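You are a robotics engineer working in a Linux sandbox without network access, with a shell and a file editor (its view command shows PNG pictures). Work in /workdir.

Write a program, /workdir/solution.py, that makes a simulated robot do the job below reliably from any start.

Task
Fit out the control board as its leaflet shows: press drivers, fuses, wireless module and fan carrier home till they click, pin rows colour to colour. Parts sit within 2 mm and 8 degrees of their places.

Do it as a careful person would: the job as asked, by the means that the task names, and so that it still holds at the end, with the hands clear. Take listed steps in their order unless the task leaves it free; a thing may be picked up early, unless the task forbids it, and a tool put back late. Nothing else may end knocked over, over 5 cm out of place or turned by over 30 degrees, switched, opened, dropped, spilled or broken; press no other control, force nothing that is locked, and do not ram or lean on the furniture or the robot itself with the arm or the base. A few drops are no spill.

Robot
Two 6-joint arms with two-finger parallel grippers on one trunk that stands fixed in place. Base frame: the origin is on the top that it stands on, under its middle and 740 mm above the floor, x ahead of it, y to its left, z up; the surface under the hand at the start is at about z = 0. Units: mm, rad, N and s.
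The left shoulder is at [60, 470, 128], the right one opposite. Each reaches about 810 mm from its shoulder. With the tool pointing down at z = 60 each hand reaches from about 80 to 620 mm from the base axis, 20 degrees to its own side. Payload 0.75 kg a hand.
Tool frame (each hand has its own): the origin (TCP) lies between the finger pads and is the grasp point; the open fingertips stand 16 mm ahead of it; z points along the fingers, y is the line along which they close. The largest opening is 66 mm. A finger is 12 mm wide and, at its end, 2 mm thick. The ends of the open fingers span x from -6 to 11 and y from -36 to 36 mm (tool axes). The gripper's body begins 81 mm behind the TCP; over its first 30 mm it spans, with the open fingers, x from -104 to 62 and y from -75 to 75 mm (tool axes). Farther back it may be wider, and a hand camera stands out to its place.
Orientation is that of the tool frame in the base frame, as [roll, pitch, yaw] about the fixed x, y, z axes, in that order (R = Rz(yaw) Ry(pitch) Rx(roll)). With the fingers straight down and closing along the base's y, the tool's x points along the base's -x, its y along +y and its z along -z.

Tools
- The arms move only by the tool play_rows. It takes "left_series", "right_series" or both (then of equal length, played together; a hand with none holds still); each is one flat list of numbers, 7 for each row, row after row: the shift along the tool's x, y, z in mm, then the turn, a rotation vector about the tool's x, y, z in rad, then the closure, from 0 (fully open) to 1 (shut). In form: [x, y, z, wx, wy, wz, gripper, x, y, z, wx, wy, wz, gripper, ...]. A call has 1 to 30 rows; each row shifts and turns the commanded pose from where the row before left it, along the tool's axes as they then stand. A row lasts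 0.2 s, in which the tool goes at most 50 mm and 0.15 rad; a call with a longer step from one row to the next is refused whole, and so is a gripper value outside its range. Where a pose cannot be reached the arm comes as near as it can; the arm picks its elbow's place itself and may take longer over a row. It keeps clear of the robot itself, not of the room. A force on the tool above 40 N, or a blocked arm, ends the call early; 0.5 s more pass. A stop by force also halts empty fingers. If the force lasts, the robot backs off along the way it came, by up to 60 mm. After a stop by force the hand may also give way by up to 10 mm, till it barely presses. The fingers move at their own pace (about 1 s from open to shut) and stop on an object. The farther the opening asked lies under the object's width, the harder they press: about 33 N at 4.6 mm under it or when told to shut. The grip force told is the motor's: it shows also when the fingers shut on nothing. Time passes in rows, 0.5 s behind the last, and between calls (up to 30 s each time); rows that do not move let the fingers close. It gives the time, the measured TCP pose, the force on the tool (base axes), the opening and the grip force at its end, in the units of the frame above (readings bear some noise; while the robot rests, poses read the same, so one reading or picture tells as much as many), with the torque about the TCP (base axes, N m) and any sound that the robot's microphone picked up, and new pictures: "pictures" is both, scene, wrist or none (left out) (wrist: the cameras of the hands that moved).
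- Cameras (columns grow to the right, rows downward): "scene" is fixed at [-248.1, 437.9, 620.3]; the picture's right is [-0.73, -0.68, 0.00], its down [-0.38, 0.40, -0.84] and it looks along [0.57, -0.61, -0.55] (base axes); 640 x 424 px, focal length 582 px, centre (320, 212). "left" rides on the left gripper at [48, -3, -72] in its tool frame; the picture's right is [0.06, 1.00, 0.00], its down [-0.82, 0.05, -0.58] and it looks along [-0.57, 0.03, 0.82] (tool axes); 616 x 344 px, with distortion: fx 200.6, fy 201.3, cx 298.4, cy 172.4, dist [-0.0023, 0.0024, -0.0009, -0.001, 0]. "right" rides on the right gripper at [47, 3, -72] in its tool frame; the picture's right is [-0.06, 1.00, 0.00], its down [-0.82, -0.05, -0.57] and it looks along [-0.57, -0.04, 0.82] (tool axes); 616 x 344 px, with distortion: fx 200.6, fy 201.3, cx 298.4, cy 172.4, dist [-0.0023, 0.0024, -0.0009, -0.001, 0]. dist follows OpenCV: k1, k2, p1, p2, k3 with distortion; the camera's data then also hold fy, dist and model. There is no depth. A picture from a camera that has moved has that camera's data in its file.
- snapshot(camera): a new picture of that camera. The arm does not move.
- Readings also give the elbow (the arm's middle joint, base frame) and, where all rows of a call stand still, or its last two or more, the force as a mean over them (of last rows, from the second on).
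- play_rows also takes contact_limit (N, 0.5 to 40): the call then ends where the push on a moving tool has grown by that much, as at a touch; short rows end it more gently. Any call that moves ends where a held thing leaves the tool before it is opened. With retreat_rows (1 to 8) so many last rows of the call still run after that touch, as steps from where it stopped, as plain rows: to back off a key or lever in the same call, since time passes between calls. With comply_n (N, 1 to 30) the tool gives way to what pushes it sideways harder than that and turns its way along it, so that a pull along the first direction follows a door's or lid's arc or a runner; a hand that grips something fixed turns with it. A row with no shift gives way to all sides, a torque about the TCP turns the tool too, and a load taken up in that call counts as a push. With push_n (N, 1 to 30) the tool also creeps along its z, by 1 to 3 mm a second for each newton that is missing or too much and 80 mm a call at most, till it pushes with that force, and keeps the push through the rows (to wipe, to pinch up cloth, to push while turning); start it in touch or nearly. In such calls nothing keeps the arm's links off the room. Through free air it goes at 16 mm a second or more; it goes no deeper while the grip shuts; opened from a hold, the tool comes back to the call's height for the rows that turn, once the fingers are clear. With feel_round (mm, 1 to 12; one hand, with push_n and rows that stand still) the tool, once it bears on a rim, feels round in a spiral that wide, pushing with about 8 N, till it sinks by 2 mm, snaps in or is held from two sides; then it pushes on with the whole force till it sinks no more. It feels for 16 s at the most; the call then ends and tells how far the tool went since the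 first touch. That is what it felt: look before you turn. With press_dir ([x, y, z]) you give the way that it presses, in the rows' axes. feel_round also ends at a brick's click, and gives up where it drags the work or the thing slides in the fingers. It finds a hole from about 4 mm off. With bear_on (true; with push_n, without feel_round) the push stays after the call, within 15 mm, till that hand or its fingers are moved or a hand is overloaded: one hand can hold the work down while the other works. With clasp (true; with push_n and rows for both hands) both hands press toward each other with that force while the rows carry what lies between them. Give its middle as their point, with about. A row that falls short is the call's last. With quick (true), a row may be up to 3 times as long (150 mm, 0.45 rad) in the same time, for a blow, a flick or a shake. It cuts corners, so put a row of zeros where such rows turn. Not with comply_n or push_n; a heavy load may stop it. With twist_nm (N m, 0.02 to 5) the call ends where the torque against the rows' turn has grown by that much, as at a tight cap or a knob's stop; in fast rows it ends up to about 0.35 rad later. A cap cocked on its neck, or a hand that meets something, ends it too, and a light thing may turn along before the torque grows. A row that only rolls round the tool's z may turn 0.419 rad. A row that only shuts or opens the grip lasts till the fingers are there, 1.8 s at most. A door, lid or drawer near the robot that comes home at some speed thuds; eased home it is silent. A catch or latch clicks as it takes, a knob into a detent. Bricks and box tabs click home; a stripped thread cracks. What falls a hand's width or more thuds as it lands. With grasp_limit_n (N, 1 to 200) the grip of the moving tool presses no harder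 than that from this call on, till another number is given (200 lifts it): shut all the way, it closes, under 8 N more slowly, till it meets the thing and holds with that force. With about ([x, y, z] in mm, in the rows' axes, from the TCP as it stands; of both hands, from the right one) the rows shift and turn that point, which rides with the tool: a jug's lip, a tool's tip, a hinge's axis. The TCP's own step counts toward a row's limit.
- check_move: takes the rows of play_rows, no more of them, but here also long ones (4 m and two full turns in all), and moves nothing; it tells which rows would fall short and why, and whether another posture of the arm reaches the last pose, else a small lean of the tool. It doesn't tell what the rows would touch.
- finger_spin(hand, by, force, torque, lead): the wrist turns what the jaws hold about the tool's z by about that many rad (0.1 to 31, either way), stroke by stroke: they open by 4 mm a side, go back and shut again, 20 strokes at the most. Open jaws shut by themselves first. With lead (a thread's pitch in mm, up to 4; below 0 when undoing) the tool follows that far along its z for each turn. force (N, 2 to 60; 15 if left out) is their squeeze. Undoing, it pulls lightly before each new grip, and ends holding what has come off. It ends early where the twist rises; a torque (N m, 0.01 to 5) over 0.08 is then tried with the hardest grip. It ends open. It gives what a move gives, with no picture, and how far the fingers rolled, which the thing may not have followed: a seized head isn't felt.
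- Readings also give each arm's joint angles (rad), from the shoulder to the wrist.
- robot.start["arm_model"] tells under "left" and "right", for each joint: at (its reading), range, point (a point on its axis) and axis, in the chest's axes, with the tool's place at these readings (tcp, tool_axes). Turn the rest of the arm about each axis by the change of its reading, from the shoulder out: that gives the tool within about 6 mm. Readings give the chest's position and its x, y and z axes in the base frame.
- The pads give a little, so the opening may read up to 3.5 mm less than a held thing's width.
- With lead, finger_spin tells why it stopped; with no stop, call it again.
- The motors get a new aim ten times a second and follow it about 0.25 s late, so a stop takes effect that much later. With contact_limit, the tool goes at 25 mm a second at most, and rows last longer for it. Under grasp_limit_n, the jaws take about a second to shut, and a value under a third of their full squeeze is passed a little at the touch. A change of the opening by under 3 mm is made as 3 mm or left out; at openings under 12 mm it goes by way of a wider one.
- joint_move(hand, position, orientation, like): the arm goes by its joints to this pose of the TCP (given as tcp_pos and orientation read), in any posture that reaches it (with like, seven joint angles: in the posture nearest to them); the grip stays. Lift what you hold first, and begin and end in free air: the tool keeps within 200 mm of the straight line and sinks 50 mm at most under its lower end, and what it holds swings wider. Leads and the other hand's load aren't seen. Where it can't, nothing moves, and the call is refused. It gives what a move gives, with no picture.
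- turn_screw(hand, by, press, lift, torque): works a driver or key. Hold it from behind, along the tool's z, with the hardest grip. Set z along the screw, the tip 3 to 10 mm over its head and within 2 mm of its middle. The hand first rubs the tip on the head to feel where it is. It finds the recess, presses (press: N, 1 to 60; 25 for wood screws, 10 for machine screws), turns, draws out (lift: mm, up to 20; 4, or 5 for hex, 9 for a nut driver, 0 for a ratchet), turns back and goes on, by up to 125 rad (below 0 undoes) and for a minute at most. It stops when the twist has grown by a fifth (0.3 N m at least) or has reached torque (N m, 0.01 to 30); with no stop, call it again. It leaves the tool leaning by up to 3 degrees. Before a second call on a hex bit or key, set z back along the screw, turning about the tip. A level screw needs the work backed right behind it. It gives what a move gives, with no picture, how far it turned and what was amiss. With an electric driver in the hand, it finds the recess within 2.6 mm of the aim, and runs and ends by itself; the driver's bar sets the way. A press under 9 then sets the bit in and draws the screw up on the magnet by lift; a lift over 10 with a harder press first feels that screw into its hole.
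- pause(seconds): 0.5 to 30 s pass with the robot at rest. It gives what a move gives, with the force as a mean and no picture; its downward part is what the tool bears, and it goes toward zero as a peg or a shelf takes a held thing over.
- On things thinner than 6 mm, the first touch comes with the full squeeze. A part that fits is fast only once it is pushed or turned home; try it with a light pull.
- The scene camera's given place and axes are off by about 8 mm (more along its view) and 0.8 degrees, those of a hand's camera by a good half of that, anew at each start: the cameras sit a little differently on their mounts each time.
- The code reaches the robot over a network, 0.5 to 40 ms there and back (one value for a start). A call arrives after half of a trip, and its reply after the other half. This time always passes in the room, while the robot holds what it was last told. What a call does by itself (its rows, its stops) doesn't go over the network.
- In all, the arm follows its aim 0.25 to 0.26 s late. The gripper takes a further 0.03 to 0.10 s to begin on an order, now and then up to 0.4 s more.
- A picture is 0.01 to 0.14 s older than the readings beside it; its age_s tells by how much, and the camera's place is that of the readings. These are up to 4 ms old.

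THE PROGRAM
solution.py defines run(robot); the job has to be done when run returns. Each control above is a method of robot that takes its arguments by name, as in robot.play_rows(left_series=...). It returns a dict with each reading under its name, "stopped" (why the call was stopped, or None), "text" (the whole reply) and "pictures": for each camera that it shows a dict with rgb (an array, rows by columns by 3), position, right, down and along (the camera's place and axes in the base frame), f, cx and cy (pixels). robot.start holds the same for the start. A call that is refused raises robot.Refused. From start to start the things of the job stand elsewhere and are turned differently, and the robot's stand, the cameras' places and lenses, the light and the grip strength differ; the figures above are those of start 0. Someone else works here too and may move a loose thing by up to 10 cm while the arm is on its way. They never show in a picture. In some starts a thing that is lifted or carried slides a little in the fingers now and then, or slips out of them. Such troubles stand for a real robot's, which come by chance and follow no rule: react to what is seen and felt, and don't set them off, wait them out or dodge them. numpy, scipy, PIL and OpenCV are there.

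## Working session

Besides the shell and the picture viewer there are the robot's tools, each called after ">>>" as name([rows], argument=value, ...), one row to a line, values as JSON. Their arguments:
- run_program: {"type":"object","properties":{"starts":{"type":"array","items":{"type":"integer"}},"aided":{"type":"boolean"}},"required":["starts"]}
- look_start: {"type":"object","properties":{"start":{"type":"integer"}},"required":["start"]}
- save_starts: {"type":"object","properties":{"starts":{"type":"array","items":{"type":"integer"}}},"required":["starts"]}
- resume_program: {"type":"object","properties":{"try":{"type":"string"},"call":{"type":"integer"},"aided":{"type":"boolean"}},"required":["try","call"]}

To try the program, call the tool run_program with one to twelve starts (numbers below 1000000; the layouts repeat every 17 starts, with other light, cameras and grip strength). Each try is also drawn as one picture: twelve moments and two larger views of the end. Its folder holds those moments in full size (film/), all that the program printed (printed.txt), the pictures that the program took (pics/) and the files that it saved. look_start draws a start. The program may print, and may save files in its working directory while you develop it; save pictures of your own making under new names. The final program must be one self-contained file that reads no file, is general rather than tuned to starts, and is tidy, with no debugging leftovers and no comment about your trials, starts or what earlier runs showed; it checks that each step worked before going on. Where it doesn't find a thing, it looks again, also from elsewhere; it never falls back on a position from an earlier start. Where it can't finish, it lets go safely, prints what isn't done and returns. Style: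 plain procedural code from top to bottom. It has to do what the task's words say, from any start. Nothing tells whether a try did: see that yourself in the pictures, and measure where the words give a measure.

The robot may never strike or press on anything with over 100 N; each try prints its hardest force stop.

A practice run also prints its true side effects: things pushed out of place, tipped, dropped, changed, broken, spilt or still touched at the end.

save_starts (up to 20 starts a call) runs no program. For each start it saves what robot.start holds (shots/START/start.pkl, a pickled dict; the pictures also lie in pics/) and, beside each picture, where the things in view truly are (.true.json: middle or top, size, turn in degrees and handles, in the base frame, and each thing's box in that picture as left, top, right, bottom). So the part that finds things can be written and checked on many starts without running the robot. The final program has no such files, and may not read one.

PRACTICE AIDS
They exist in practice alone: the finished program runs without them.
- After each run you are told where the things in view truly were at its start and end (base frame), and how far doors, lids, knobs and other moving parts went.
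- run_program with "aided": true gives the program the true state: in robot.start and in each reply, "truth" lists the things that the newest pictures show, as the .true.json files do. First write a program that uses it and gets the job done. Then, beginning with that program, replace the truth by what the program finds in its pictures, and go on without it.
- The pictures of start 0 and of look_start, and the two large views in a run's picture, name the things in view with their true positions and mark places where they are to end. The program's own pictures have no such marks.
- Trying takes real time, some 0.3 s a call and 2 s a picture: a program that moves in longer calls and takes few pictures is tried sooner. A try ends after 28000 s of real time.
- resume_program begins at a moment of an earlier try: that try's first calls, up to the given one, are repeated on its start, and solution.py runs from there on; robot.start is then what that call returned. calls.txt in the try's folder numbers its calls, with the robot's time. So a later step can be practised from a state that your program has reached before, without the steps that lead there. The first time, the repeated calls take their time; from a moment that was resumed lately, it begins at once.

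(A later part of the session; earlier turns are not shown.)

```bash
cd /workdir && cat src/c_see.py src/d_fit.py
```

```text
# ---------------------------------------------------------------- models

CORNERS = np.array(list(itertools.product((0, 1), repeat=3)))
DIRECTIONS = np.array([heading(137.508 * i, np.degrees(np.arcsin((i + 0.5) / 40 - 1))) for i in range(80)])
models = {}


def corners_of(boxes):
    return boxes[:, None, :3] * (1 - CORNERS) + boxes[:, None, 3:6] * CORNERS


def surface_points(boxes, count):
    """Evenly spread points on the boxes: place, normal and colour."""
    sizes = boxes[:, 3:6] - boxes[:, :3]
    areas = sizes.prod(1)[:, None] / sizes
    counts = np.diff(np.round(np.r_[0, np.cumsum(np.repeat(areas, 2))] * count / areas.sum() / 2))
    rows = []
    for (box, k, side), n in zip(itertools.product(boxes, range(3), (0, 1)), counts.astype(int)):
        i = np.arange(n) + 0.5
        part = np.roll(np.c_[np.full(n, side), i / max(n, 1), (i * 0.618034) % 1], k, axis=1)
        normal = np.eye(3)[k] * (2 * side - 1)
        rows.append(np.c_[box[:3] + part * (box[3:6] - box[:3]) + 0.005 * normal,
                          np.tile(np.r_[normal, box[6]], (n, 1))])
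    return np.vstack(rows), 2 * areas.sum() / count


def box_model(groups):
    boxes = np.array([box for group in groups for box in group], float)
    group = np.repeat(np.arange(len(groups)), [len(g) for g in groups])
    low, high = boxes[:, :3].min(0), boxes[:, 3:6].max(0)
    return dict(boxes=boxes, group=np.r_[0, (3 * group[:, None] + [1, 2, 3]).ravel()],
                middle=(low + high) / 2, radius=np.linalg.norm(high - low) / 2, pins=-low[2])


def build_model(groups, count, **facts):
    """Boxes, and surface points with the directions from which each is seen."""
    model = dict(box_model(groups), **facts)
    boxes = model['boxes']
    corners = corners_of(boxes).reshape(-1, 3)
    model['hull'] = corners[np.unique((corners @ DIRECTIONS.T).argmax(0))]
    points, area = surface_points(boxes, count)
    seen = []
    for d in DIRECTIONS + 1e-4:
        a, b = (boxes[:, :3] - points[:, None, :3]) / d, (boxes[:, 3:6] - points[:, None, :3]) / d
        enter, leave = np.minimum(a, b).max(2), np.maximum(a, b).min(2)
        seen.append(~((enter < leave) & (leave > 0)).any(1) | (points[:, 3:6] @ d < 0))
    keep = (np.array(seen) & (DIRECTIONS @ points[:, 3:6].T > 0)).any(0)
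    model.update(points=points[keep, :3].astype(np.float32), normals=points[keep, 3:6].astype(np.float32),
                 colours=points[keep, 6].astype(int), seen=np.array(seen, np.float32)[:, keep] * area)
    return model


def build_models():
    """All kinds of things; rests are the ways in which a loose one may lie, each with its odds."""
    def tumbled(side, end, odds):
        return dict(rests=[turn('x', a) for a in (0, side, -side, 180)] + [turn('y', a) for a in both(end)], odds=odds)

    driver = tumbled(101, 102, [0.97, 1, 1, 0.97, 0.9, 0.9])
    fuse = dict(rests=[turn('y', 90), turn('y', -90), turn('x', 90), turn('x', -90), turn('x', 180), np.eye(3)],
                odds=[1, 1, 0.9, 0.9, 0.9, 0.85])
    models.update(board=build_model(board_shape(), 3000), tray=build_model(tray_shape(), 3000),
                  blue=build_model(driver_shape(BLUE, WHITE), 1100, **driver),
                  gold=build_model(driver_shape(GOLD, BLACK), 1100, **driver),
                  module=build_model(module_shape(), 1100, **tumbled(88, 88, [1, 0.9, 0.9, 0.95, 0.85, 0.85])),
                  red=build_model(fuse_shape(RED), 500, **fuse), yellow=build_model(fuse_shape(YELLOW), 500, **fuse),
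                  carrier=build_model(carrier_shape(), 1200, rests=[np.eye(3)]), fan=build_model(fan_shape(), 300),
                  extruder=build_model(extruder_shape(), 100), nuts=build_model(nuts_shape(), 2400),
                  leaflet=build_model(leaflet_shape(), 14000))


def window(view, model, T, pad):
    """The part of the picture that the model covers at T (camera frame)."""
    uv = pixels(view['K'], apply(T, corners_of(model['boxes']).reshape(-1, 3)))
    size = view['rgb'].shape[1::-1]
    return np.r_[np.clip(uv.min(0) - pad, 0, size), np.clip(uv.max(0) + pad + 1, 0, size)].astype(int)


def rays(view, win, fine):
    K = view['K']
    u, v = (win[k] - 0.5 + (np.arange((win[k + 2] - win[k]) * fine) + 0.5) / fine for k in (0, 1))
    x, y = np.meshgrid((u - K[0, 2]) / K[0, 0], (v - K[1, 2]) / K[1, 1])
    return np.dstack([x, y, np.ones_like(x)]).astype(np.float32)


def render(view, model, T, win, fine):
    """Face numbers (0 for none) and depths of the model at T (camera frame)."""
    boxes = model['boxes']
    inverse = [1 / (c + np.float32(1e-9))
               for c in cv2.split(cv2.transform(rays(view, win, fine), T[:3, :3].T.astype(np.float32)))]
    corners = apply(T, corners_of(boxes))
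    uv = (pixels(view['K'], corners) - win[:2] + 0.5) * fine
    low, high = np.maximum(uv.min(1) - 1, 0).astype(int), np.maximum(uv.max(1) + 2, 0).astype(int)
    sides = (boxes[:, :6] - np.tile(inv(T)[:3, 3], 2)).astype(np.float32)
    face, depth = np.zeros(inverse[0].shape, np.int32), np.full(inverse[0].shape, 1e4, np.float32)
    for i in np.nonzero(corners[..., 2].min(1) > 3)[0]:
        part = np.s_[low[i, 1]:high[i, 1], low[i, 0]:high[i, 0]]
        a, b = ([sides[i, k + j] * inverse[k][part] for k in range(3)] for j in (0, 3))
        enter = [np.minimum(a[k], b[k]) for k in range(3)]
        near = np.maximum(np.maximum(enter[0], enter[1]), enter[2])
        far = np.minimum(np.minimum(np.maximum(a[0], b[0]), np.maximum(a[1], b[1])), np.maximum(a[2], b[2]))
        hit = (near < far) & (near < depth[part])
        np.copyto(depth[part], near, where=hit)
        np.copyto(face[part], 3 * i + np.where(near == enter[2], 3, 1 + (near == enter[1])), where=hit,
                  casting='unsafe')
    return face, depth


def blur(image, sigma):
    return cv2.GaussianBlur(image, (0, 0), sigma) if sigma > 0 else image


# ---------------------------------------------------------------- colours

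def hue_and_light(rgb):
    logs = np.log(rgb + np.float32(0.06))
    return (np.stack([logs[..., 0] - logs[..., 2], logs[..., 1] - (logs[..., 0] + logs[..., 2]) / 2], -1),
            np.log(rgb.mean(-1) + np.float32(0.06)))


def table_colour(views):
    """The most common colour of the table top in these pictures."""
    samples = []
    for view in views:
        C = camera_of(view)
        d = rays(view, whole(view), 1)[::4, ::4] @ C[:3, :3].T
        P = C[:3, 3] + d * C[2, 3] / np.maximum(-d[..., 2:], 1e-3)
        samples.append(view['rgb'][::4, ::4][(unhidden(view)[::4, ::4] > 0) & (np.abs(P[..., 0] - 250) < 180)
                                             & (np.abs(P[..., 1]) < 400)])
    samples = np.vstack(samples).astype(np.float32)
    for _ in range(3):
        middle = np.median(samples, axis=0)
        samples = samples[np.linalg.norm(hue_and_light(samples / middle)[0], axis=1) < 0.1]
    return middle


def cut(image, win):
    return image[win[1]:win[3], win[0]:win[2]]


def lighting(view):
    """How brightly the table is lit around each pixel."""
    if 'light' not in view:
        rgb = view['rgb'][2::4, 2::4] / arms[view['hand']]['table']
        hue, light = hue_and_light(rgb)
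        table = (np.linalg.norm(hue, axis=2) < 0.05) & (np.abs(light + 0.05) < 0.55) & (unhidden(view)[2::4, 2::4] > 0)
        sums = np.dstack([table * rgb.mean(2), table]).astype(np.float32)
        sums = blur(sums, 5) + 0.1 * sums.mean((0, 1)) + 0.003
        view['light'] = sums[..., 0] / sums[..., 1]
    return cv2.resize(view['light'], view['rgb'].shape[1::-1])


def likeness(view, win):
    """How much each pixel looks like each of the colours, from 0 to 1."""
    rgb = blur(cut(view['rgb'], win).astype(np.float32), 0.5) / arms[view['hand']]['table']
    rgb /= cut(lighting(view), win)[..., None]
    hue, light = hue_and_light(rgb)
    u, v = cv2.split(hue)
    maps = []
    for colour, row in enumerate(COLOURS.astype(np.float32)):
        own = hue_and_light(row[:3])[0]
        darkest, brightest = hue_and_light(row[3:5, None] * row[:3])[1]
        palest = np.where(light > brightest - 0.3, PALEST.get(colour, 0.6), 0.6).astype(np.float32)
        along = np.clip((u * own[0] + v * own[1]) / (own @ own), palest, 1.35) if own @ own > 0.16 else 1
        off = ((u - along * own[0]) ** 2 + (v - along * own[1]) ** 2) / row[5] ** 2
        off = 1 + (off + ((light - np.clip(light, darkest, brightest)) / 0.12) ** 2) / 6
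        maps.append(1 / (off * off * off))
    return np.array(maps, np.float32)


def whole(view):
    return np.r_[0, 0, view['rgb'].shape[1::-1]]


def halved(view):
    K = np.array([[0.5, 0, -0.25], [0, 0.5, -0.25], [0, 0, 1]]) @ view['K']
    return dict(view, rgb=cv2.resize(view['rgb'], None, fx=0.5, fy=0.5, interpolation=cv2.INTER_AREA), K=K)


def model_of(name):
    return models[things[name]['kind']]


def others(name):
    return [other for other in things if other != name]


def backdrop(view, win, known):
    """Colours of the known things, the table being all else."""
    colour, depth = np.full((win[3] - win[1], win[2] - win[0]), TABLE), np.float32(1e4)
    for name in known:
        face, near = render(view, model_of(name), inv(camera_of(view)) @ things[name]['pose'], win, 1)
        colour = np.where(near < depth, model_of(name)['boxes'][(face - 1) // 3, 6].astype(int), colour)
        depth = np.minimum(depth, near)
    return colour


def usualness(like, colour):
    """How well the colours that are expected, give or take two pixels, explain each pixel."""
    usual = (colour == ANY).astype(np.float32)
    for k in np.setdiff1d(colour, [ANY]):
        usual = np.maximum(usual, like[k] * cv2.dilate((colour == k).astype(np.uint8), np.ones((5, 5), np.uint8)))
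    return usual


def clue_from(view, win, known=()):
    """For each colour, how much better it explains each pixel than the known things do."""
    like = likeness(view, win)
    usual = usualness(like, backdrop(view, win, known))
    free = cut(unhidden(view), win).astype(np.float32)
    free[[0, -1]] = free[:, [0, -1]] = 0
    maps = (1 - usual) * (1.2 * like + 0.2 - 0.5 * like.max(0)) - 0.9 * usual * (1 - like)
    maps = np.vstack([[usual - 1], maps[1:], [1 - 4 * usual]]) * free
    K = view['K'] - np.c_[np.zeros((3, 2)), [win[0], win[1], 0]]
    return dict(K=K, to_camera=inv(camera_of(view)), free=free, maps=maps, soft=0, softened=maps)


def clues_around(views, point, radius, known):
    """Clues from those pictures that show this place."""
    clues, ball = [], dict(boxes=np.r_[[-radius] * 3, [radius] * 3][None])
    for view in views:
        middle = apply(inv(camera_of(view)), point)
        win = window(view, ball, shift(*middle), 0)
        if middle[2] > 30 and min(win[2:] - win[:2]) > 12:
            clues.append(clue_from(view, win, known))
    return clues
# ---------------------------------------------------------------- finding a pose by its colours

def softened(clue, soft):
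    if soft != clue['soft']:
        maps = np.array([blur(each, soft) for each in clue['maps']])
        maps[:, [0, -1]] = maps[:, :, [0, -1]] = 0
        clue.update(soft=soft, softened=maps)
    return clue['softened']


def rate(clues, model, poses, soft=0, stride=1, share=False):
    """Sum of the clues over the pixels that the model covers at each pose.

    With share, also the number of those pixels that are in view."""
    points, normals = model['points'][::stride], model['normals'][::stride]
    total, count = np.zeros(len(poses)), np.zeros(len(poses))
    for clue, first in itertools.product(clues, range(0, len(poses), 400)):
        maps = softened(clue, soft)
        height, width = maps.shape[1:]
        T = clue['to_camera'] @ poses[first:first + 400]
        eye = -np.einsum('nji,nj->ni', T[:, :3, :3], T[:, :3, 3]).astype(np.float32)
        P = (clue['K'] @ T[:, :3]).astype(np.float32)
        u, v, z = (P[:, k, :3] @ points.T + P[:, k, 3:] for k in range(3))
        z = 1 / np.maximum(z, 20)
        u, v = np.clip(u * z, 0, width - 1), np.clip(v * z, 0, height - 1)
        area = model['seen'][((eye - model['middle']) @ DIRECTIONS.T).argmax(1), ::stride]
        area = area * np.maximum(eye @ normals.T - (points * normals).sum(1), 0) * z * z * z
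        rows = v + (model['colours'][::stride] * height).astype(np.float32)
        value = cv2.remap(maps.reshape(-1, width), u, rows, cv2.INTER_LINEAR)
        scale = stride * clue['K'][0, 0] ** 2
        total[first:first + 400] += (area * value).sum(1) * scale
        if share:
            count[first:first + 400] += (area * cv2.remap(clue['free'], u, v, cv2.INTER_LINEAR)).sum(1) * scale
    return (total, count) if share else total


def varied(T, middle, frame, steps):
    """T shifted and turned about the model's middle by each step, given in frame."""
    poses = np.tile(np.eye(4), (len(steps), 1, 1))
    poses[:, :3, :3] = Rotation.from_rotvec(np.radians(steps[:, 3:]) @ frame.T).as_matrix() @ T[:3, :3]
    poses[:, :3, 3] = apply(T, middle) + steps[:, :3] @ frame.T - poses[:, :3, :3] @ middle
    return poses


def climb(clues, model, T, spread, softs, frame=np.eye(3), trust=None):
    """Improve a pose by drawing ever closer around the best draws; trust weighs each pose."""
    mean, shape = np.zeros(6), np.eye(6)
    for soft in softs:
        draws = mean + link['random'].standard_normal((120, 6)) @ np.linalg.cholesky(shape).T
        poses = varied(T, model['middle'], frame, draws * spread)
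        score = rate(clues, model, poses, soft, 2 if soft > 1 else 1)
        score += 0.01 * np.abs(score.max()) * ((trust(poses) if trust else 0) - 0.3 * (draws ** 2).sum(1))
        best = draws[np.argsort(-score)[:15]]
        shape = 0.3 * shape + 0.7 * ((best - mean).T @ (best - mean)) / len(best) + 1e-4 * np.eye(6)
        mean = best[:10].mean(0)
    return varied(T, model['middle'], frame, mean[None] * spread)[0]


def distinct(poses, scores, count, distance, angle):
    """The best poses that differ from each other."""
    chosen = []
    for T in poses[np.argsort(-scores)[:400]]:
        if len(chosen) < count and all((np.array(apart(T, U)) > [distance, angle]).any() for U in chosen):
            chosen.append(T)
    return chosen


def spread_out(model, rests, xs, ys, yaws):
    """The model resting in each way at each place with each yaw."""
    turns = np.array([turn('z', yaw) @ R for R in rests for yaw in yaws])
    places = np.array(list(itertools.product(xs, ys, [0.0])))
    poses = np.tile(np.eye(4), (len(turns), len(places), 1, 1))
    poses[..., :3, :3] = turns[:, None]
    poses[..., :3, 3] = places - (turns @ model['middle'])[:, None]
    poses[..., 2, 3] = -(turns[:, 2] @ corners_of(model['boxes']).reshape(-1, 3).T).min(1)[:, None]
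    return poses.reshape(-1, 4, 4)


# ---------------------------------------------------------------- refining a pose by its edges

def shrink(image, fine):
    return cv2.resize(image, (image.shape[1] // fine, image.shape[0] // fine), interpolation=cv2.INTER_AREA)


def painted(seen, group, free, fine):
    """The groups of faces in the colours that suit the picture best, before what lies around."""
    def mean(image):
        image = cv2.resize(image, group.shape[::-1], interpolation=cv2.INTER_NEAREST).reshape(-1, 3)
        return np.stack([np.bincount(group.ravel(), image[:, k] * weight) for k in range(3)], 1) / count

    weight = cv2.resize(free, group.shape[::-1], interpolation=cv2.INTER_NEAREST).ravel()
    count = np.bincount(group.ravel(), weight)[:, None] + 1e-3
    outside = shrink((group == 0).astype(np.float32), fine)
    clear = ((blur(outside, 1.1) > 0.97) * free + np.float32(1e-6))[..., None]
    around = np.dstack([seen * clear, clear])
    around = blur(around, 2.0) + 1e-3 * cv2.blur(cv2.blur(around, (15, 15)), (15, 15))
    around = around[..., :3] / around[..., 3:]
    colours = mean(seen).astype(np.float32)
    for _ in range(4):
        colours[0] = 0
        drawn = blur(shrink(colours[group], fine) + around * outside[..., None], 0.7)
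        colours = np.clip(colours + 1.2 * mean(np.clip(seen - drawn, -40, 40)), 0, 255).astype(np.float32)
    return drawn


def edge_terms(view, model, T, soft, free):
    """Rows of the least squares problem for a step of the model at T (camera frame)."""
    win, fine = window(view, model, T, 6), 2
    if min(win[2:] - win[:2]) < 8:
        return np.zeros((1, 6)), np.ones(1)
    face, depth = render(view, model, T, win, fine)
    seen, free = cut(view['rgb'], win).astype(np.float32), cut(free, win).astype(np.float32)
    drawn = painted(seen, model['group'][face], free, fine)
    miss, drawn = (blur(a, soft) - 0.9 * blur(a, 2.5 + 2 * soft) for a in ((seen - drawn) * free[..., None], drawn))
    du, dv = cv2.Sobel(drawn, -1, 1, 0, ksize=1) / 2, cv2.Sobel(drawn, -1, 0, 1, ksize=1) / 2
    steep = (du * du + dv * dv).sum(2)
    depth = cv2.erode(depth[1::2, 1::2].copy(), np.ones((int(2 * soft + 3) * 2 + 1,) * 2, np.uint8))
    allowed = (8 / (1 + soft)) ** 2 + blur(steep, 1 + soft) * (0.5 + soft) ** 2
    weight = free * (depth < 5e3) / (1 + blur((miss * miss).sum(2), 1 + soft) / allowed)
    use = (weight > 0.02) & (steep > 2 / (1 + soft) ** 2)
    ray, z, root = rays(view, win, 1)[use], depth[use][:, None], np.sqrt(weight[use])[:, None]
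    gu, gv = du[use] * view['K'][0, 0] * root / z, dv[use] * view['K'][1, 1] * root / z
    slope = np.stack([gu, gv, -gu * ray[:, :1] - gv * ray[:, 1:2]], -1) @ T[:3, :3]
    J = -np.concatenate([slope, np.cross(apply(inv(T), ray * z)[:, None], slope)], -1)
    return J.reshape(-1, 6), (miss[use] * root).ravel()


def mismatch(view, model, poses):
    """How badly the model, in the colours that suit it best, draws the picture at each pose."""
    poses = inv(camera_of(view)) @ np.array(poses)
    wins = np.array([window(view, model, T, 5) for T in poses])
    win = np.r_[wins[:, :2].min(0), wins[:, 2:].max(0)]
    seen, free = cut(view['rgb'], win).astype(np.float32), cut(unhidden(view), win).astype(np.float32)
    misses = [seen - painted(seen, model['group'][render(view, model, T, win, 2)[0]], free, 2) for T in poses]
    misses = [miss * free[..., None] - 0.9 * blur(miss * free[..., None], 2.5) for miss in misses]
    return np.array([(np.log1p((miss * miss).sum(2) / 300) * free).sum() for miss in misses])


def clear_of(view, names):
    """1 where neither fingers nor these things are seen."""
    mask = unhidden(view)
    for name in names:
        T = inv(camera_of(view)) @ things[name]['pose']
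        for corners in corners_of(model_of(name)['boxes'] + np.r_[[-1.2] * 3, [1.2] * 3, 0]):
            fill_hull(mask, view['K'], apply(T, corners))
    return mask


def refine(views, model, T, leeway=(8, 8, 8, 20, 20, 20), frame=np.eye(3), expected=None, masks=None, ground=None):
    """The pose near T whose edges suit the pictures best, within leeway (mm and degrees in frame) of the expected one.

    The last picture tells the place; the other cameras may stand a little beside their readings.
    With a ground, the model is drawn to rest on it."""
    def stiffness(sigma, R):
        rows = carry_step(pose(T[:3, :3].T @ R, model['middle'])) / np.r_[sigma[:3], np.radians(sigma[3:])][:, None]
        return rows.T @ rows

    def doubt(view):
        """The smaller the model looks, the less a picture tells of its distance and slant."""
        ray = apply(T, model['middle']) - camera_of(view)[:3, 3]
        size = model['radius'] * view['K'][0, 0] / np.linalg.norm(ray)
        beside, twist = (0.03, 0.03) if view is views[-1] else (0.9, 0.5)
        return stiffness([beside, beside, beside + 0.7 * np.linalg.norm(ray) / size, 120 / size, 120 / size, twist],
                         axes(ray, camera_of(view)[:3, 0]))

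    expected, n = T if expected is None else expected, len(views)
    masks, doubts = masks or [unhidden(view) for view in views], [doubt(view) for view in views]
    cameras, offsets = [inv(camera_of(view)) for view in views], np.zeros((n, 6))
    for soft in (1.5, 0.7, 0.7, 0, 0, 0):
        A, b = np.zeros((n + 1, 6, n + 1, 6)), np.zeros((n + 1, 6))
        A[n, :, n] = stiffness(leeway, frame)
        b[n] = A[n, :, n] @ between(T, expected)
        for i, view in enumerate(views):
            J, miss = edge_terms(view, model, cameras[i] @ nudge(T, offsets[i]), soft, masks[i])
            noise = 8 * (1 + soft) ** 2 * (miss @ miss + 50) / max(len(miss), 1)
            for j, k in itertools.product((i, n), repeat=2):
                A[j, :, k] += J.T @ J / noise + (doubts[i] if j == k == i else 0)
            b[[i, n]] += 1.2 * J.T @ miss / noise
            b[i] -= doubts[i] @ offsets[i]
        if ground is not None:
            points = np.vstack([model['points'], model['hull']])
            heights = apply(T, points)[:, 2] - on_map(ground, apply(T, points))
            slope = np.r_[T[2, :3], np.cross(points[heights < heights.min() + 1].mean(0), T[2, :3])]
            A[n, :, n] += np.outer(slope, slope) / 0.5 ** 2
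            b[n] -= slope * np.clip(heights.min(), -3, 3) / 0.5 ** 2
        step = np.linalg.solve(A.reshape(6 * n + 6, -1), b.ravel()).reshape(-1, 6)
        T, offsets = nudge(T, step[n]), offsets + step[:n]
    return T


# ---------------------------------------------------------------- calibration

def calibrate_mount(hand, views):
    """Shift the camera on its mount till the open fingers' outline lies on that in the pictures."""
    grey = blur(np.mean([view['rgb'].mean(2) for view in views], 0).astype(np.float32), 0.7)
    K, to_camera, half = views[0]['K'], inv(arms[hand]['mount']), views[0]['gap'][hand] / 2
    points, normals = [], []
    for sign in (1, -1):
        edges = [([7.0, 0.15, 16], [-0.1, 0.15, 16], -1), ([-2.3, 0.35, 14], [-17.8, 4.65, -29], -1),
                 ([8.9, 2.3, 14], [14.8, 15.8, -16], 1)]
        for a, b, outward in edges:
            line = (np.linspace(a, b, 16) + [0, half, 0]) * [1, sign, 1]
            along = unit(np.diff(pixels(K, apply(to_camera, line[[0, -1]])), axis=0)[0])
            points.append(line)
            normals.append(np.tile(outward * sign * np.array([along[1], -along[0]]), (16, 1)))
    points, normals, best = np.vstack(points), np.vstack(normals), np.zeros(3)
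    for pitch, count, reach, image in ((0.8, 29, 2.0, np.log(grey + 20)), (0.25, 13, 1.2, grey), (0.06, 11, 1.0, grey)):
        shifts = best + np.array(list(itertools.product(spaced(count, pitch), repeat=3))) * [1, 1, 2]
        uv = pixels(K, apply(to_camera, points - shifts[:, None]))
        outer, inner = (cv2.remap(image, (uv + side * normals).astype(np.float32), None, cv2.INTER_CUBIC,
                                  borderMode=cv2.BORDER_REPLICATE) for side in (reach, -reach))
        best = shifts[(outer - inner).sum(1).argmax()]
    arms[hand]['mount'] = arms[hand]['first mount'] = shift(*best) @ arms[hand]['mount']


def sighting(view, name, T, mask):
    """Points of a fixed thing at T and their pixels, or None where too little of it is seen."""
    model, T = model_of(name), inv(camera_of(view)) @ T
    points = model['points'][model['normals'][:, 2] > 0.5].astype(float)
    uv = pixels(view['K'], apply(T, points))
    shown = cv2.remap(mask, uv[None].astype(np.float32), None, cv2.INTER_NEAREST)[0] > 0
    if shown.mean() < 0.4:
        return None
    pick = np.nonzero(shown)[0][::shown.sum() // 20]
    return dict(name=name, hand=view['hand'], q=view['q'][view['hand']], K=view['K'], points=points[pick], uv=uv[pick])


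def calibrate_arms(sightings):
    """Joint offsets, camera turns and places of the fixed things that suit all sightings."""
    names = sorted({seen['name'] for seen in sightings})

    def adopt(x):
        for i, arm in enumerate(arms.values()):
            arm['offsets'] = x[9 * i:9 * i + 6]
            arm['mount'] = TIP @ pose(rot(x[9 * i + 6:9 * i + 9])) @ inv(TIP) @ arm['first mount']
        for name, (px, py, yaw) in zip(names, x[18:].reshape(-1, 3)):
            things[name]['pose'] = pose(rot([0, 0, yaw]), [px, py, 0])

    def misses(x):
        adopt(x)
        rows = [x[:18] / np.tile([0.02, 0.01, 0.01, 0.05, 0.03, 0.04, 0.006, 0.006, 0.006], 2)]
        for seen in sightings:
            T = inv(tool_at(seen['hand'], seen['q']) @ arms[seen['hand']]['mount']) @ things[seen['name']]['pose']
            miss = (pixels(seen['K'], apply(T, seen['points'])) - seen['uv']).ravel()
            seen['miss'] = np.sqrt(np.mean(miss ** 2))
            rows.append(miss / np.sqrt(1 + seen['miss'] / 0.7))
        return np.concatenate(rows)

    start = [np.r_[arm['offsets'], 0, 0, 0] for arm in arms.values()]
    start += [np.r_[things[name]['pose'][:2, 3], rotvec(things[name]['pose'][:3, :3])[2]] for name in names]
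    misses(least_squares(misses, np.concatenate(start), method='lm', xtol=1e-5).x)
```

```bash
cd /workdir && cat src/e_find.py
```

```text
# ---------------------------------------------------------------- the table as a map

CELL, MAP_LOW, MAP_SHAPE = 2.0, np.array([-120.0, -680.0]), (420, 680)
UNSEEN = 105.0      # height taken for what no picture shows to be lower


def height_map(names):
    """Height of the top of these things in each cell."""
    heights = np.zeros(MAP_SHAPE, np.float32)
    hulls = [corners for name in names for corners in apply(things[name]['pose'], corners_of(model_of(name)['boxes']))]
    for corners in sorted(hulls, key=lambda each: each[:, 2].max()):
        outline = cv2.convexHull(((corners[:, 1::-1] - MAP_LOW[::-1]) * 8 / CELL).astype(np.int32))
        cv2.fillConvexPoly(heights, outline, float(corners[:, 2].max()), shift=3)
    return heights


def on_map(grid, points):
    cells = np.clip(np.round((points[..., :2] - MAP_LOW) / CELL).astype(int), 0, np.array(MAP_SHAPE) - 1)
    return grid[cells[..., 0], cells[..., 1]]


def from_above(view, image, z):
    """An image of this view laid on the map at height z."""
    plane = np.array([[0, CELL, MAP_LOW[0]], [CELL, 0, MAP_LOW[1]], [0, 0, z], [0, 0, 1]])
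    H = view['K'] @ inv(camera_of(view))[:3] @ plane
    depth = H[2, 0] * np.arange(MAP_SHAPE[1]) + H[2, 1] * np.arange(MAP_SHAPE[0])[:, None] + H[2, 2]
    laid = cv2.warpPerspective(image.astype(np.float32), H, MAP_SHAPE[::-1], flags=cv2.INTER_LINEAR | cv2.WARP_INVERSE_MAP)
    return laid * (depth > 20)


def disc(radius):
    return cv2.getStructuringElement(cv2.MORPH_ELLIPSE, (2 * int(radius / CELL) + 1,) * 2)


def hover(model, poses, ground):
    """How far the model is above the ground at each pose."""
    points = np.vstack([model['points'][::5], model['hull']]) @ poses[:, :3, :3].transpose(0, 2, 1)
    points += poses[:, None, :3, 3]
    return (points[..., 2] - on_map(ground, points)).min(1)


def ground_map():
    """Heights on which a loose part may rest, a little inside the edges of board and tray."""
    return cv2.erode(height_map(['board', 'tray']), disc(2))


def map_clutter(views):
    """Heights of all that is neither table nor a known thing: no picture shows the table behind it."""
    levels = [60, 45, 30, 20, 12, 6]
    free = np.zeros((len(levels),) + MAP_SHAPE, bool)
    for view in views:
        known = clear_of(view, things) == 0
        plain = blur(np.maximum(likeness(view, whole(view))[TABLE], known), 1.0) * unhidden(view)
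        free |= np.array([from_above(view, plain, z) > 0.6 for z in levels])
    heights = np.full(MAP_SHAPE, UNSEEN, np.float32)
    for z, seen in zip(levels, free):
        heights[seen] = z if z > levels[-1] else 0
    link['clutter'] = cv2.morphologyEx(heights, cv2.MORPH_OPEN, disc(4))


# ---------------------------------------------------------------- finding the things

PARTS = ('blue', 'gold', 'red', 'yellow', 'module')


def merit(clues, model, T):
    """Sum of the clues for this pose, and their mean less what is left unexplained around it."""
    total, count = rate(clues, model, T[None], share=True)
    rims = [np.zeros(1)]
    for clue in clues:
        outside = np.ones(clue['free'].shape, np.uint8)
        fill_hull(outside, clue['K'], apply(clue['to_camera'] @ T, model['hull']))
        away = cv2.distanceTransform(outside, cv2.DIST_L2, 3)
        rims.append(clue['maps'][TABLE][(away > 2) & (away < 7) & (clue['free'] > 0)])
    return total[0], total[0] / (count[0] + 30) + 0.5 * min(np.concatenate(rims).mean() + 0.25, 0)


def middle_of(name):
    return apply(things[name]['pose'], model_of(name)['middle'])


def rough_clues(views, known=()):
    return [clue_from(view, whole(view), known) for view in map(halved, views)]


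def find_large(clues, kind, xs, ys, yaws):
    """The best pose of a large thing that stands on the table."""
    model, poses = models[kind], spread_out(models[kind], [np.eye(3)], xs, ys, yaws)
    poses = distinct(poses, rate(clues, model, poses, 3, 16), 3, 40, 45)
    poses = np.array([climb(clues, model, T, [10, 10, 0.1, 0.1, 0.1, 8], [3, 3, 1.5, 1.5, 1.5]) for T in poses])
    return poses[rate(clues, model, poses, 1.5).argmax()]


def find_surroundings(views):
    """The leaflets and the extruder, which the hands have to stay clear of."""
    for name in ('leaflet', 'second leaflet'):
        clues = rough_clues(views, things)
        T = find_large(clues, 'leaflet', np.arange(480, 800, 15), np.arange(-400, 600, 30), (-10, 0, 10))
        if merit(clues, models['leaflet'], T)[1] > 0.3:
            things[name] = dict(kind='leaflet', pose=T)
    T = find_large(clues, 'nuts', np.arange(180, 440, 8), np.arange(280, 560, 8), (0,))
    print('   nuts', T[:3, 3].round(), np.round(merit(clues, models['nuts'], T), 2))  # DEBUG
    if merit(clues, models['nuts'], T)[1] > 0.1:
        things['extruder'] = dict(kind='extruder', pose=shift(*T[:2, 3], 0))


def nearest_views(views, point, count):
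    """The pictures that show this place largest, clear of the fingers."""
    def size(view):
        p = apply(inv(camera_of(view)), point)
        uv = (pixels(view['K'], p) + 12 * np.array([[1, 1], [1, -1], [-1, 1], [-1, -1]])).astype(np.float32)
        return cv2.remap(unhidden(view), uv[None], None, cv2.INTER_NEAREST).mean() * (p[2] > 30) / (p @ p)

    sizes = np.array([size(view) for view in views])
    return [views[i] for i in np.argsort(sizes)[-count:] if sizes[i] > 0]


def oddness(views, z):
    """For each cell at height z, the share of the pictures in which table and known things fail to explain it."""
    odd, weights = np.zeros(MAP_SHAPE, np.float32), np.zeros(MAP_SHAPE, np.float32)
    for view in views:
        weight = unhidden(view) * (250 / np.linalg.norm(rays(view, whole(view), 1), axis=2) / camera_of(view)[2, 3]) ** 2
        strange = 1 - usualness(likeness(view, whole(view)), backdrop(view, whole(view), things))
        odd += from_above(view, strange * weight, z)
        weights += from_above(view, weight, z)
    return (odd + 0.03) / (weights + 0.06)


def find_carrier(views):
    """Look for a bar of the carrier's size that stands out at the height of its deck."""
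    odd, best = blur(oddness(views, 31), 2.5), 0.35
    poses = spread_out(models['carrier'], [np.eye(3)], np.arange(60, 560, 10), np.arange(-560, 400, 10), np.arange(0, 180, 10))
    lines = [on_map(odd, np.c_[np.full(9, x), spaced(9, 20), np.zeros(9), np.ones(9)] @ poses.transpose(0, 2, 1)).mean(1)
             for x in (-45, -10, 10, 45)]
    contrast = np.minimum(lines[1], lines[2]) - np.maximum(lines[0], lines[3])
    for start in distinct(poses, contrast, 5, 70, 180):
        near, clearness = nearest_views(views, start[:3, 3], 3), contrast[(poses == start).all((1, 2))].max()
        if near and clearness > 0.15:
            T, quality = follow_carrier(near, start, others('fan carrier'))
            print('   carrier', T[:2, 3].round(), round(clearness, 2), round(quality, 2))  # DEBUG
            if quality > 0.15 and quality + clearness > best:
                things['fan carrier'], best = dict(kind='carrier', pose=T), quality + clearness


def follow_carrier(views, T, known):
    """The carrier's pose near T, and how well both the whole and its fan agree with the pictures."""
    model, clues = models['carrier'], clues_around(views, T[:3, 3], 120, known)
    T = refine(views, model, climb(clues, model, T, [5, 5, 5, 2, 2, 3], [3, 3, 1.5, 1.5, 1.5, 0]))
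    total, count = rate(clues, models['fan'], T[None], share=True)
    print('   fan', round(total[0] / (count[0] + 30), 2), round(count[0]))  # DEBUG
    return T, min(merit(clues, model, T)[1], 2 * total[0] / (count[0] + 30))


def odds_of(model, poses):
    """A factor up to 1 for each pose, the lower the less it is like a way in which the part rests."""
    off = np.degrees(np.arccos(np.clip(poses[:, 2, :3] @ np.array(model['rests'])[:, 2].T, -1, 1)))
    return np.array(model['odds'])[off.argmin(1)] - 0.008 * np.minimum(off.min(1), 15)


def first_guesses(clues, kind, point, ground, reach):
    """The best few resting poses near point, and the best one's score."""
    model = models[kind]
    steps = spaced(2 * int(reach / 4) + 1, 4.0)
    poses = spread_out(model, model['rests'], point[0] + steps, point[1] + steps, np.arange(0, 360, 20))
    poses[:, 2, 3] -= np.minimum(hover(model, poses, ground), 0)
    scores = rate(clues, model, poses, 1.5, 4) * odds_of(model, poses)
    return distinct(poses, scores, 6, 10, 35), scores.max()


def laid_down(model, T, ground):
    """The nearest pose in which the part rests on a level ground."""
    up = max((R[2] for R in model['rests']), key=lambda each: each @ T[2, :3])
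    R = T[:3, :3] @ Rotation.align_vectors([T[2, :3]], [up])[0].as_matrix()
    T = pose(R, apply(T, model['middle']) - R @ model['middle'])
    return shift(0, 0, -hover(model, T[None], ground)[0]) @ T


def locate(views, clues, kind, guesses, ground, before=None):
    """The pose of a loose part, with its merit: from among these guesses or, rather, near where it was before."""
    def resting(poses):
        return -np.minimum((hover(model, poses, ground) / 0.8) ** 2, 25)

    def likely(poses):
        return resting(poses) / 2 + 100 * odds_of(model, poses)

    model, known, found = models[kind], [] if before is None else [before], []
    poses = np.array([climb(clues, model, T, [2, 2, 1.5, 8, 8, 10], [1.5] * 3 + [0] * 3, trust=likely) for T in guesses])
    for T in distinct(poses, rate(clues, model, poses) * odds_of(model, poses), 3, 4, 20) + known:
        T = climb(clues, model, T, [1, 1, 1, 5, 5, 5], [0] * 5, trust=resting)
        level = climb(clues, model, laid_down(model, T, ground), [1.5, 1.5, 0, 0, 0, 4], [1.5, 0, 0, 0])
        found.append((refine(views, model, level, (8, 8, 0.7, 0.3, 0.3, 20)), 1.0))
        uneven = np.ptp(on_map(ground, apply(T, model['middle'] + 1.2 * (model['hull'] - model['middle'])))) > 1
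        found.append((refine(views, model, T, ground=ground), 1.0 if uneven else 0.8))
    poses, odds = map(np.array, zip(*found))
    merits = np.array([merit(clues, model, T) for T in poses])
    odds *= odds_of(model, poses) + resting(poses) / 200
    odds += [0.04 * any(apart(T, U)[1] < 20 for U in known) for T in poses]
    best = (merits[:, 0] * odds ** np.sign(merits[:, 0])).argmax()
    link['found'] = (poses, merits, odds)  # DEBUG
    return poses[best], merits[best]


def odd_spots(views, count):
    """Places where something of a part's size stands out from the table and the known things."""
    low, high = (blur(odd ** 3, 2.5) - 1.4 * blur(odd ** 3, 9) for odd in (oddness(views, 9), oddness(views, 22)))
    hidden = (link['clutter'] == UNSEEN) | (height_map(things) > 60)
    bulky = cv2.morphologyEx(link['clutter'], cv2.MORPH_OPEN, disc(20)) > 0
    odd = np.maximum(low, 0.9 * high) * (blur(hidden.astype(np.float32), 14) < 0.25) * ~bulky
    cells = np.argwhere((odd == cv2.dilate(odd, disc(12))) & (odd > 0.03))
    cells = cells[np.argsort(-odd[tuple(cells.T)])[:count]]
    return np.c_[cells * CELL + MAP_LOW, np.where(low > 0.9 * high, 9.0, 20.0)[tuple(cells.T)]]


def find_parts(views, wanted, least):
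    """Give each of these names a part of its kind that matches the pictures at least this well."""
    known, ground, found = list(things), ground_map(), []
    map_clutter(views)
    for point in odd_spots(views, len(wanted) + 6):
        near = nearest_views(views, point, 3)
        clues = clues_around(near, point, 34, known)
        starts = {kind: first_guesses(clues, kind, point, ground, 5) for kind in PARTS}
        for kind in sorted(PARTS, key=lambda each: -starts[each][1])[:2]:
            if starts[kind][1] > 0:
                found.append((kind, *locate(near, clues, kind, starts[kind][0], ground)))
    taken = []
    for kind, T, (total, quality) in sorted(found, key=lambda each: -each[2][0] * abs(each[2][1])):
        middle = apply(T, models[kind]['middle'])
        names = [name for name in wanted if name not in things and JOBS[name][0] == kind]
        if quality > least and all(np.linalg.norm(middle - other) > 12 for other in taken):
            taken.append(middle)
            things.update({name: dict(kind=kind, pose=T, quality=quality) for name in names[:1]})
    map_clutter(views)
```

```bash
cd /workdir && cat src/f_plan.py src/g_survey.py
```

```text
# ---------------------------------------------------------------- ways

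BODY = np.array([[x * scale, y * scale, z] for z, scale in ((-81, 0.5), (-81, 1), (-120, 1), (-160, 0.7), (-230, 0.5))
                 for x, y in ((62, 0), (62, 35), (40, 75), (0, 75), (-40, 75), (-70, 50), (-104, 35), (-104, 0))])
BODY = np.vstack([BODY, BODY * [1, -1, 1]])


def obstacles(skip=()):
    """Height maps of all but these things, grown for the fingers (tight, roomy) and for the hand."""
    heights = np.maximum(height_map([name for name in things if name not in skip]), link['clutter'])
    for x, y, radius in ((0, 0, 45), (60, 470, 80), (60, -470, 80)):
        cell = ((np.array([x, y]) - MAP_LOW) / CELL).astype(int)
        cv2.circle(heights, (int(cell[1]), int(cell[0])), int(radius / CELL), 400, -1)
    return [cv2.dilate(heights, disc(radius)) for radius in (2, 6, 16)]


def finger_points(gap):
    corners = np.concatenate([finger_corners(gap, sign) for sign in (1, -1)], axis=1)
    points = np.vstack([np.linspace(near, far, count) for near, far, count in zip(corners, corners[1:], (11, 4, 4))])
    return np.vstack([points, (points + np.roll(points, 2, axis=1)) / 2 * [1, 0, 1] + points * [0, 1, 0]]).reshape(-1, 3)


def headroom(poses, points, heights):
    """Least height over the map of these points at each pose."""
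    placed = points @ poses[:, :3, :3].transpose(0, 2, 1) + poses[:, None, :3, 3]
    return (placed[..., 2] - on_map(heights, placed)).min(1)


def room_for(hand, poses, maps):
    """Least height of the hand and its load over the obstacles at each pose; passing close by counts as a few mm."""
    points, load = np.vstack([BODY, finger_points(arms[hand]['gap'])]), arms[hand]['holds']
    if load:
        points = np.vstack([points, apply(load['pose'], models[load['kind']]['points'][::10])])
    return np.min([np.maximum(headroom(np.array(poses), points, heights), least)
                   for heights, least in zip(maps, (-np.inf, -12, -4))], axis=0)


def backed(T, distance):
    return T @ shift(0, 0, -distance)


def travel(hand, T, **options):
    """Go to T by the shortest way that clears everything by 20 mm, or by less only close to its ends."""
    def drawn_back(U, lift, tuck):
        return shift(*(tuck * unit([60 - U[0, 3], 470 * SIDE[hand] - U[1, 3], 0]) + lift * UP)) @ U

    maps, here, ways = obstacles(), tool_at(hand), []
    ends = np.minimum(room_for(hand, [here, T], maps) - 1, 20)
    for lift, tuck in itertools.product((0, 40, 90, 150), (0, 70, 150)):
        level = max(here[2, 3], T[2, 3]) + lift
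        via = [drawn_back(U, share * (level - U[2, 3]), share * tuck) for U, share in
               ((here, 0.3), (here, 1), (T, 1), (T, 0.3))] if lift else []
        if all(joint_room(hand, U) > 0.02 for U in via) and (lift or not tuck):
            stations = [joints_for(hand, U) for U in via + [T]]
            poses = np.array([tool_at(hand, q) for a, b in zip([arms[hand]['q']] + stations, stations)
                              for q in np.linspace(a, b, 2 + int(np.abs(b - a).max() / 0.05))])
            far = np.clip(np.linalg.norm(poses[:, None, :3, 3] - poses[[0, -1], :3, 3], axis=2) / 50 - 0.2, 0, 1)
            room = room_for(hand, poses, maps)
            lack = max(((ends + (20 - ends) * far).min(1) - room).max(), 0)
            if room.min() > ends.min() - 20:
                ways.append((lack + (lift + tuck) / 100, stations))
            if lack == 0:
                break
    if not ways:
        raise Setback('no free way')
    stations = min(ways, key=lambda each: each[0])[1]
    reply = swing(hand, stations, **options)
    if apart(tool_at(hand), T)[0] > 8 and not reply['stopped']:
        reply = swing(hand, stations[-1:], **options)
    if apart(tool_at(hand), T)[0] > 15 or reply['stopped']:
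        raise Setback('the %s hand did not get there' % hand)
    return reply


def park(hand):
    T = pose(turn('y', 180), [200, 330 * SIDE[hand], 200])
    if apart(tool_at(hand), T)[0] > 30:
        travel(hand, T)


# ---------------------------------------------------------------- grips

# Closing axis, height of the middle on the part, width, how far the fingertips' leading corners pass the middle, use:
# 'seat' from the part's top, 'pass' from elsewhere so that the top stays free, 'move' only to move it.
DRIVER_GRIPS = [(1, 11, 11.2, 3, 'seat'), (0, 11, 14.9, 3, 'seat'), (0, 1.5, 20.3, 4.5, 'pass'),
                (1, 1.5, 15.3, 5, 'pass'), (0, 11, 14.9, 3, 'move'), (2, 5.5, 23, 3, 'move')]
FUSE_GRIPS = [(0, 7, 4.85, 3, 'seat'), (1, 6, 19, 2, 'pass'), (0, 6, 4.85, 3, 'move'), (2, 3, 18.5, 2, 'move')]
ANY_USE = ['seat', 'pass', 'move']
GRIPS = dict(blue=DRIVER_GRIPS, gold=DRIVER_GRIPS, red=FUSE_GRIPS, yellow=FUSE_GRIPS,
             module=[(0, 3, 25.4, 1.5, 'seat'), (1, 3, 20.2, 1.5, 'seat'), (1, 2, 20.2, 5, 'pass'), (0, 2, 25.4, 5, 'pass'),
                     (1, 6.5, 13.6, 1.3, 'move'), (2, 1.2, 14.4, 3, 'move')],
             carrier=[(0, 35, 39.8, 3.5, 'seat'), (1, 35, 39.8, 3.5, 'move')])


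def grips_on(kind, T=None):
    """Ways to hold a part: from its top, and from above as it lies at T."""
    for rank, (axis, height, width, depth, use) in enumerate(GRIPS[kind]):
        closing = np.eye(3)[axis]
        if use == 'seat':
            ways = [(lean, rot(np.radians(lean) * closing) @ -UP) for lean in ((0,) if T is None else (0, 15, -15, 28, -28))]
        elif T is not None and abs(T[2, axis]) < 0.6:
            down = unit(T[2, axis] * closing - T[2, :3])
            ways = [(lean, rot(np.radians(lean) * closing) @ down) for lean in (0, 12, -12, 25, -25, 38, -38)]
        else:
            continue
        for (lean, way), flip, less in itertools.product(ways, (1, -1), (0,) if T is None else (0, 0.35, 0.7)):
            if T is None or T[2, :3] @ way < -0.7:
                reach = depth * (1 - less) - 5 * np.tan(np.radians(abs(lean)))
                tool = pose(axes(way, flip * closing), height * UP + reach * way) @ inv(TIP)
                yield dict(tool=tool, axis=axis, width=width, middle=height * UP,
                           use='move' if use == 'pass' and way[2] < -0.3 else use,
                           cost=rank + abs(lean) / 8 + 3 * less * depth)


def grip_cost(hand, grip, T, maps, spare):
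    """How awkward it is to come down into this grip, opened by spare on each side; inf if it cannot be done."""
    tool = T @ grip['tool']
    poses = np.array([backed(tool, distance) for distance in (0, 8, 20, 45)])
    reach = min(joint_room(hand, U) for U in poses[[0, -1]])
    fingers = np.vstack([finger_points(grip['width'] + 2 * spare), finger_points(grip['width'])[:8]])
    body = headroom(poses, BODY, maps[2]).min()
    if reach < 0.03 or body < -6 or headroom(poses, fingers, maps[0]).min() < 0.2:
        return np.inf
    return (grip['cost'] + 4 * (headroom(poses[:1], fingers, maps[1])[0] < 0.2) + max(15 - body, 0) / 3
            + 20 * max(0.2 - reach, 0) + 2 * (5 - spare))


def meetings(left, right, place):
    """Poses of a part at place in which the two hands can hold it by these grips, with their costs."""
    span = unit(left[:3, 2] - right[:3, 2])
    down = left[:3, 2] + right[:3, 2]
    own = axes(down if np.linalg.norm(down) > 0.5 else -left[:3, 0] - right[:3, 0], span)
    for azimuth, lean, roll in itertools.product((0, 25, -25, 50, -50), (0, -25, 25), (0, 15, -15)):
        T = pose(turn('z', azimuth) @ turn('y', lean) @ turn('x', roll) @ axes(-UP, [0, -1, 0]) @ own.T, place)
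        reach = min(joint_room('left', T @ left), joint_room('right', T @ right), joint_room('right', T @ backed(right, 45)))
        if reach > 0.1:
            yield 10 * max(0.5 - reach, 0) + (abs(azimuth) + abs(lean) + abs(roll)) / 40, T
# ---------------------------------------------------------------- looking round

# Camera places for the first look: x, y, and the side and steepness from which the camera looks.
LOOKS = {'left': [(200, 100, 180, 75), (300, 220, 90, 75), (300, 300, 30, 75), (400, 160, 0, 90), (350, -20, 0, 90)],
         'right': [(200, -40, 180, 90), (300, -330, 180, 75), (300, -220, 130, 75), (300, -220, 90, 75), (400, -160, 0, 90)]}
BOARD_SIDES = [(180, 50), (270, 60), (90, 80), (225, 80), (135, 65), (315, 70), (180, 80)]
TRAY_SIDES = [(180, 50), (90, 60), (0, 80), (135, 80), (45, 70), (225, 70), (180, 80)]


def look_from(hand, T):
    """A list with the picture from T; empty if the hand does not get there."""
    try:
        park(OTHER[hand])
        return [view_from(travel(hand, T, pictures='wrist'), hand)]
    except Setback:
        return []


def look_round(stray=0):
    """Pictures of the whole table, from places up to stray mm beside the usual ones."""
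    views = []
    for hand in SIDE:
        open_to(hand, 66)
        for x, y, azimuth, elevation in LOOKS[hand]:
            dx, dy, dz, da = link['random'].uniform(-stray, stray, 4)
            T = looking_at(hand, (x + dx, y + dy, 250 - abs(dz)), 0, azimuth + da / 2, elevation)
            if joint_room(hand, T) < 0.05 or room_for(hand, [T], obstacles())[0] < 25:
                T = looking_at(hand, (x, y, 250), 0, azimuth, elevation)
            views += look_from(hand, T)
    return views


def look_closely(hand, point, distance, sides, count):
    """Pictures of point from the first of these sides that the hand can get to."""
    views, maps = [], obstacles()
    for azimuth, elevation in sides:
        T = looking_at(hand, point, distance, azimuth, elevation, 15)
        if len(views) < count and joint_room(hand, T) > 0.1 and room_for(hand, [T], maps)[0] > 20:
            views += look_from(hand, T)
    return views


def look_at_fixtures():
    return (look_closely('right', things['board']['pose'][:3, 3], 180, BOARD_SIDES, 4)
            + look_closely('left', things['tray']['pose'][:3, 3], 180, TRAY_SIDES, 4))


def sightings_in(views):
    found = []
    for view, name in itertools.product(views, ('board', 'tray')):
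        model, T, mask = models[name], things[name]['pose'], unhidden(view)
        if sighting(view, name, T, mask):
            clues = rough_clues([view])
            T = refine([view], model, climb(clues, model, T, [12, 12, 8, 2, 2, 4], [3, 3, 2, 2, 1.1, 1.1, 1.1, 0]))
            if merit(clues, model, T)[1] > 0.3:
                found.append(sighting(view, name, T, mask))
    return [seen for seen in found if seen]


def unfinished():
    return [name for name in JOBS if not things.get(name, {}).get('seated')]


def find_loose_things(views, least=0.08):
    """Find anew all that is not yet seated."""
    wanted = unfinished()
    for name in wanted:
        things.pop(name, None)
    if 'fan carrier' in wanted:
        find_carrier(views)
    find_parts(views, [name for name in wanted if name != 'fan carrier'], least)


def survey():
    """Calibrate the arms on board and tray, and find everything."""
    views = look_round()
    for hand in SIDE:
        own = [view for view in views if view['hand'] == hand]
        calibrate_mount(hand, own)
        arms[hand]['table'] = table_colour(own)
    clues = rough_clues(views)
    for name in ('board', 'tray'):
        things[name] = dict(kind=name, pose=find_large(clues, name, np.arange(150, 470, 20), np.arange(-340, 300, 20),
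                                                      np.arange(-60, 61, 15)))
    del clues
    sightings = sightings_in(views)
    calibrate_arms(sightings)
    find_surroundings(views)
    map_clutter(views)
    close = look_at_fixtures()
    calibrate_arms(sightings + sightings_in(close))
    find_loose_things(views + close)


def loose(kind=None):
    """Names of the parts, of one kind or of all, that lie about."""
    return [name for name in unfinished() if name in things and kind in (None, JOBS[name][0])]


def search(kind, stray):
    """Look round again, and ever more closely till a part of this kind is found; straying far, always closely."""
    views = look_round(stray)
    find_loose_things(views)
    if not loose(kind) or stray > 50:
        views += look_at_fixtures()
        find_loose_things(views)
    if not loose(kind) or stray > 50:
        for point in odd_spots(views, 6):
            sides = [(azimuth, 65) for azimuth in link['random'].permutation(np.arange(0, 360, 30))]
            views += look_closely('left' if point[1] > 0 else 'right', point, 140, sides, 1)
        find_loose_things(views, -0.05)
```

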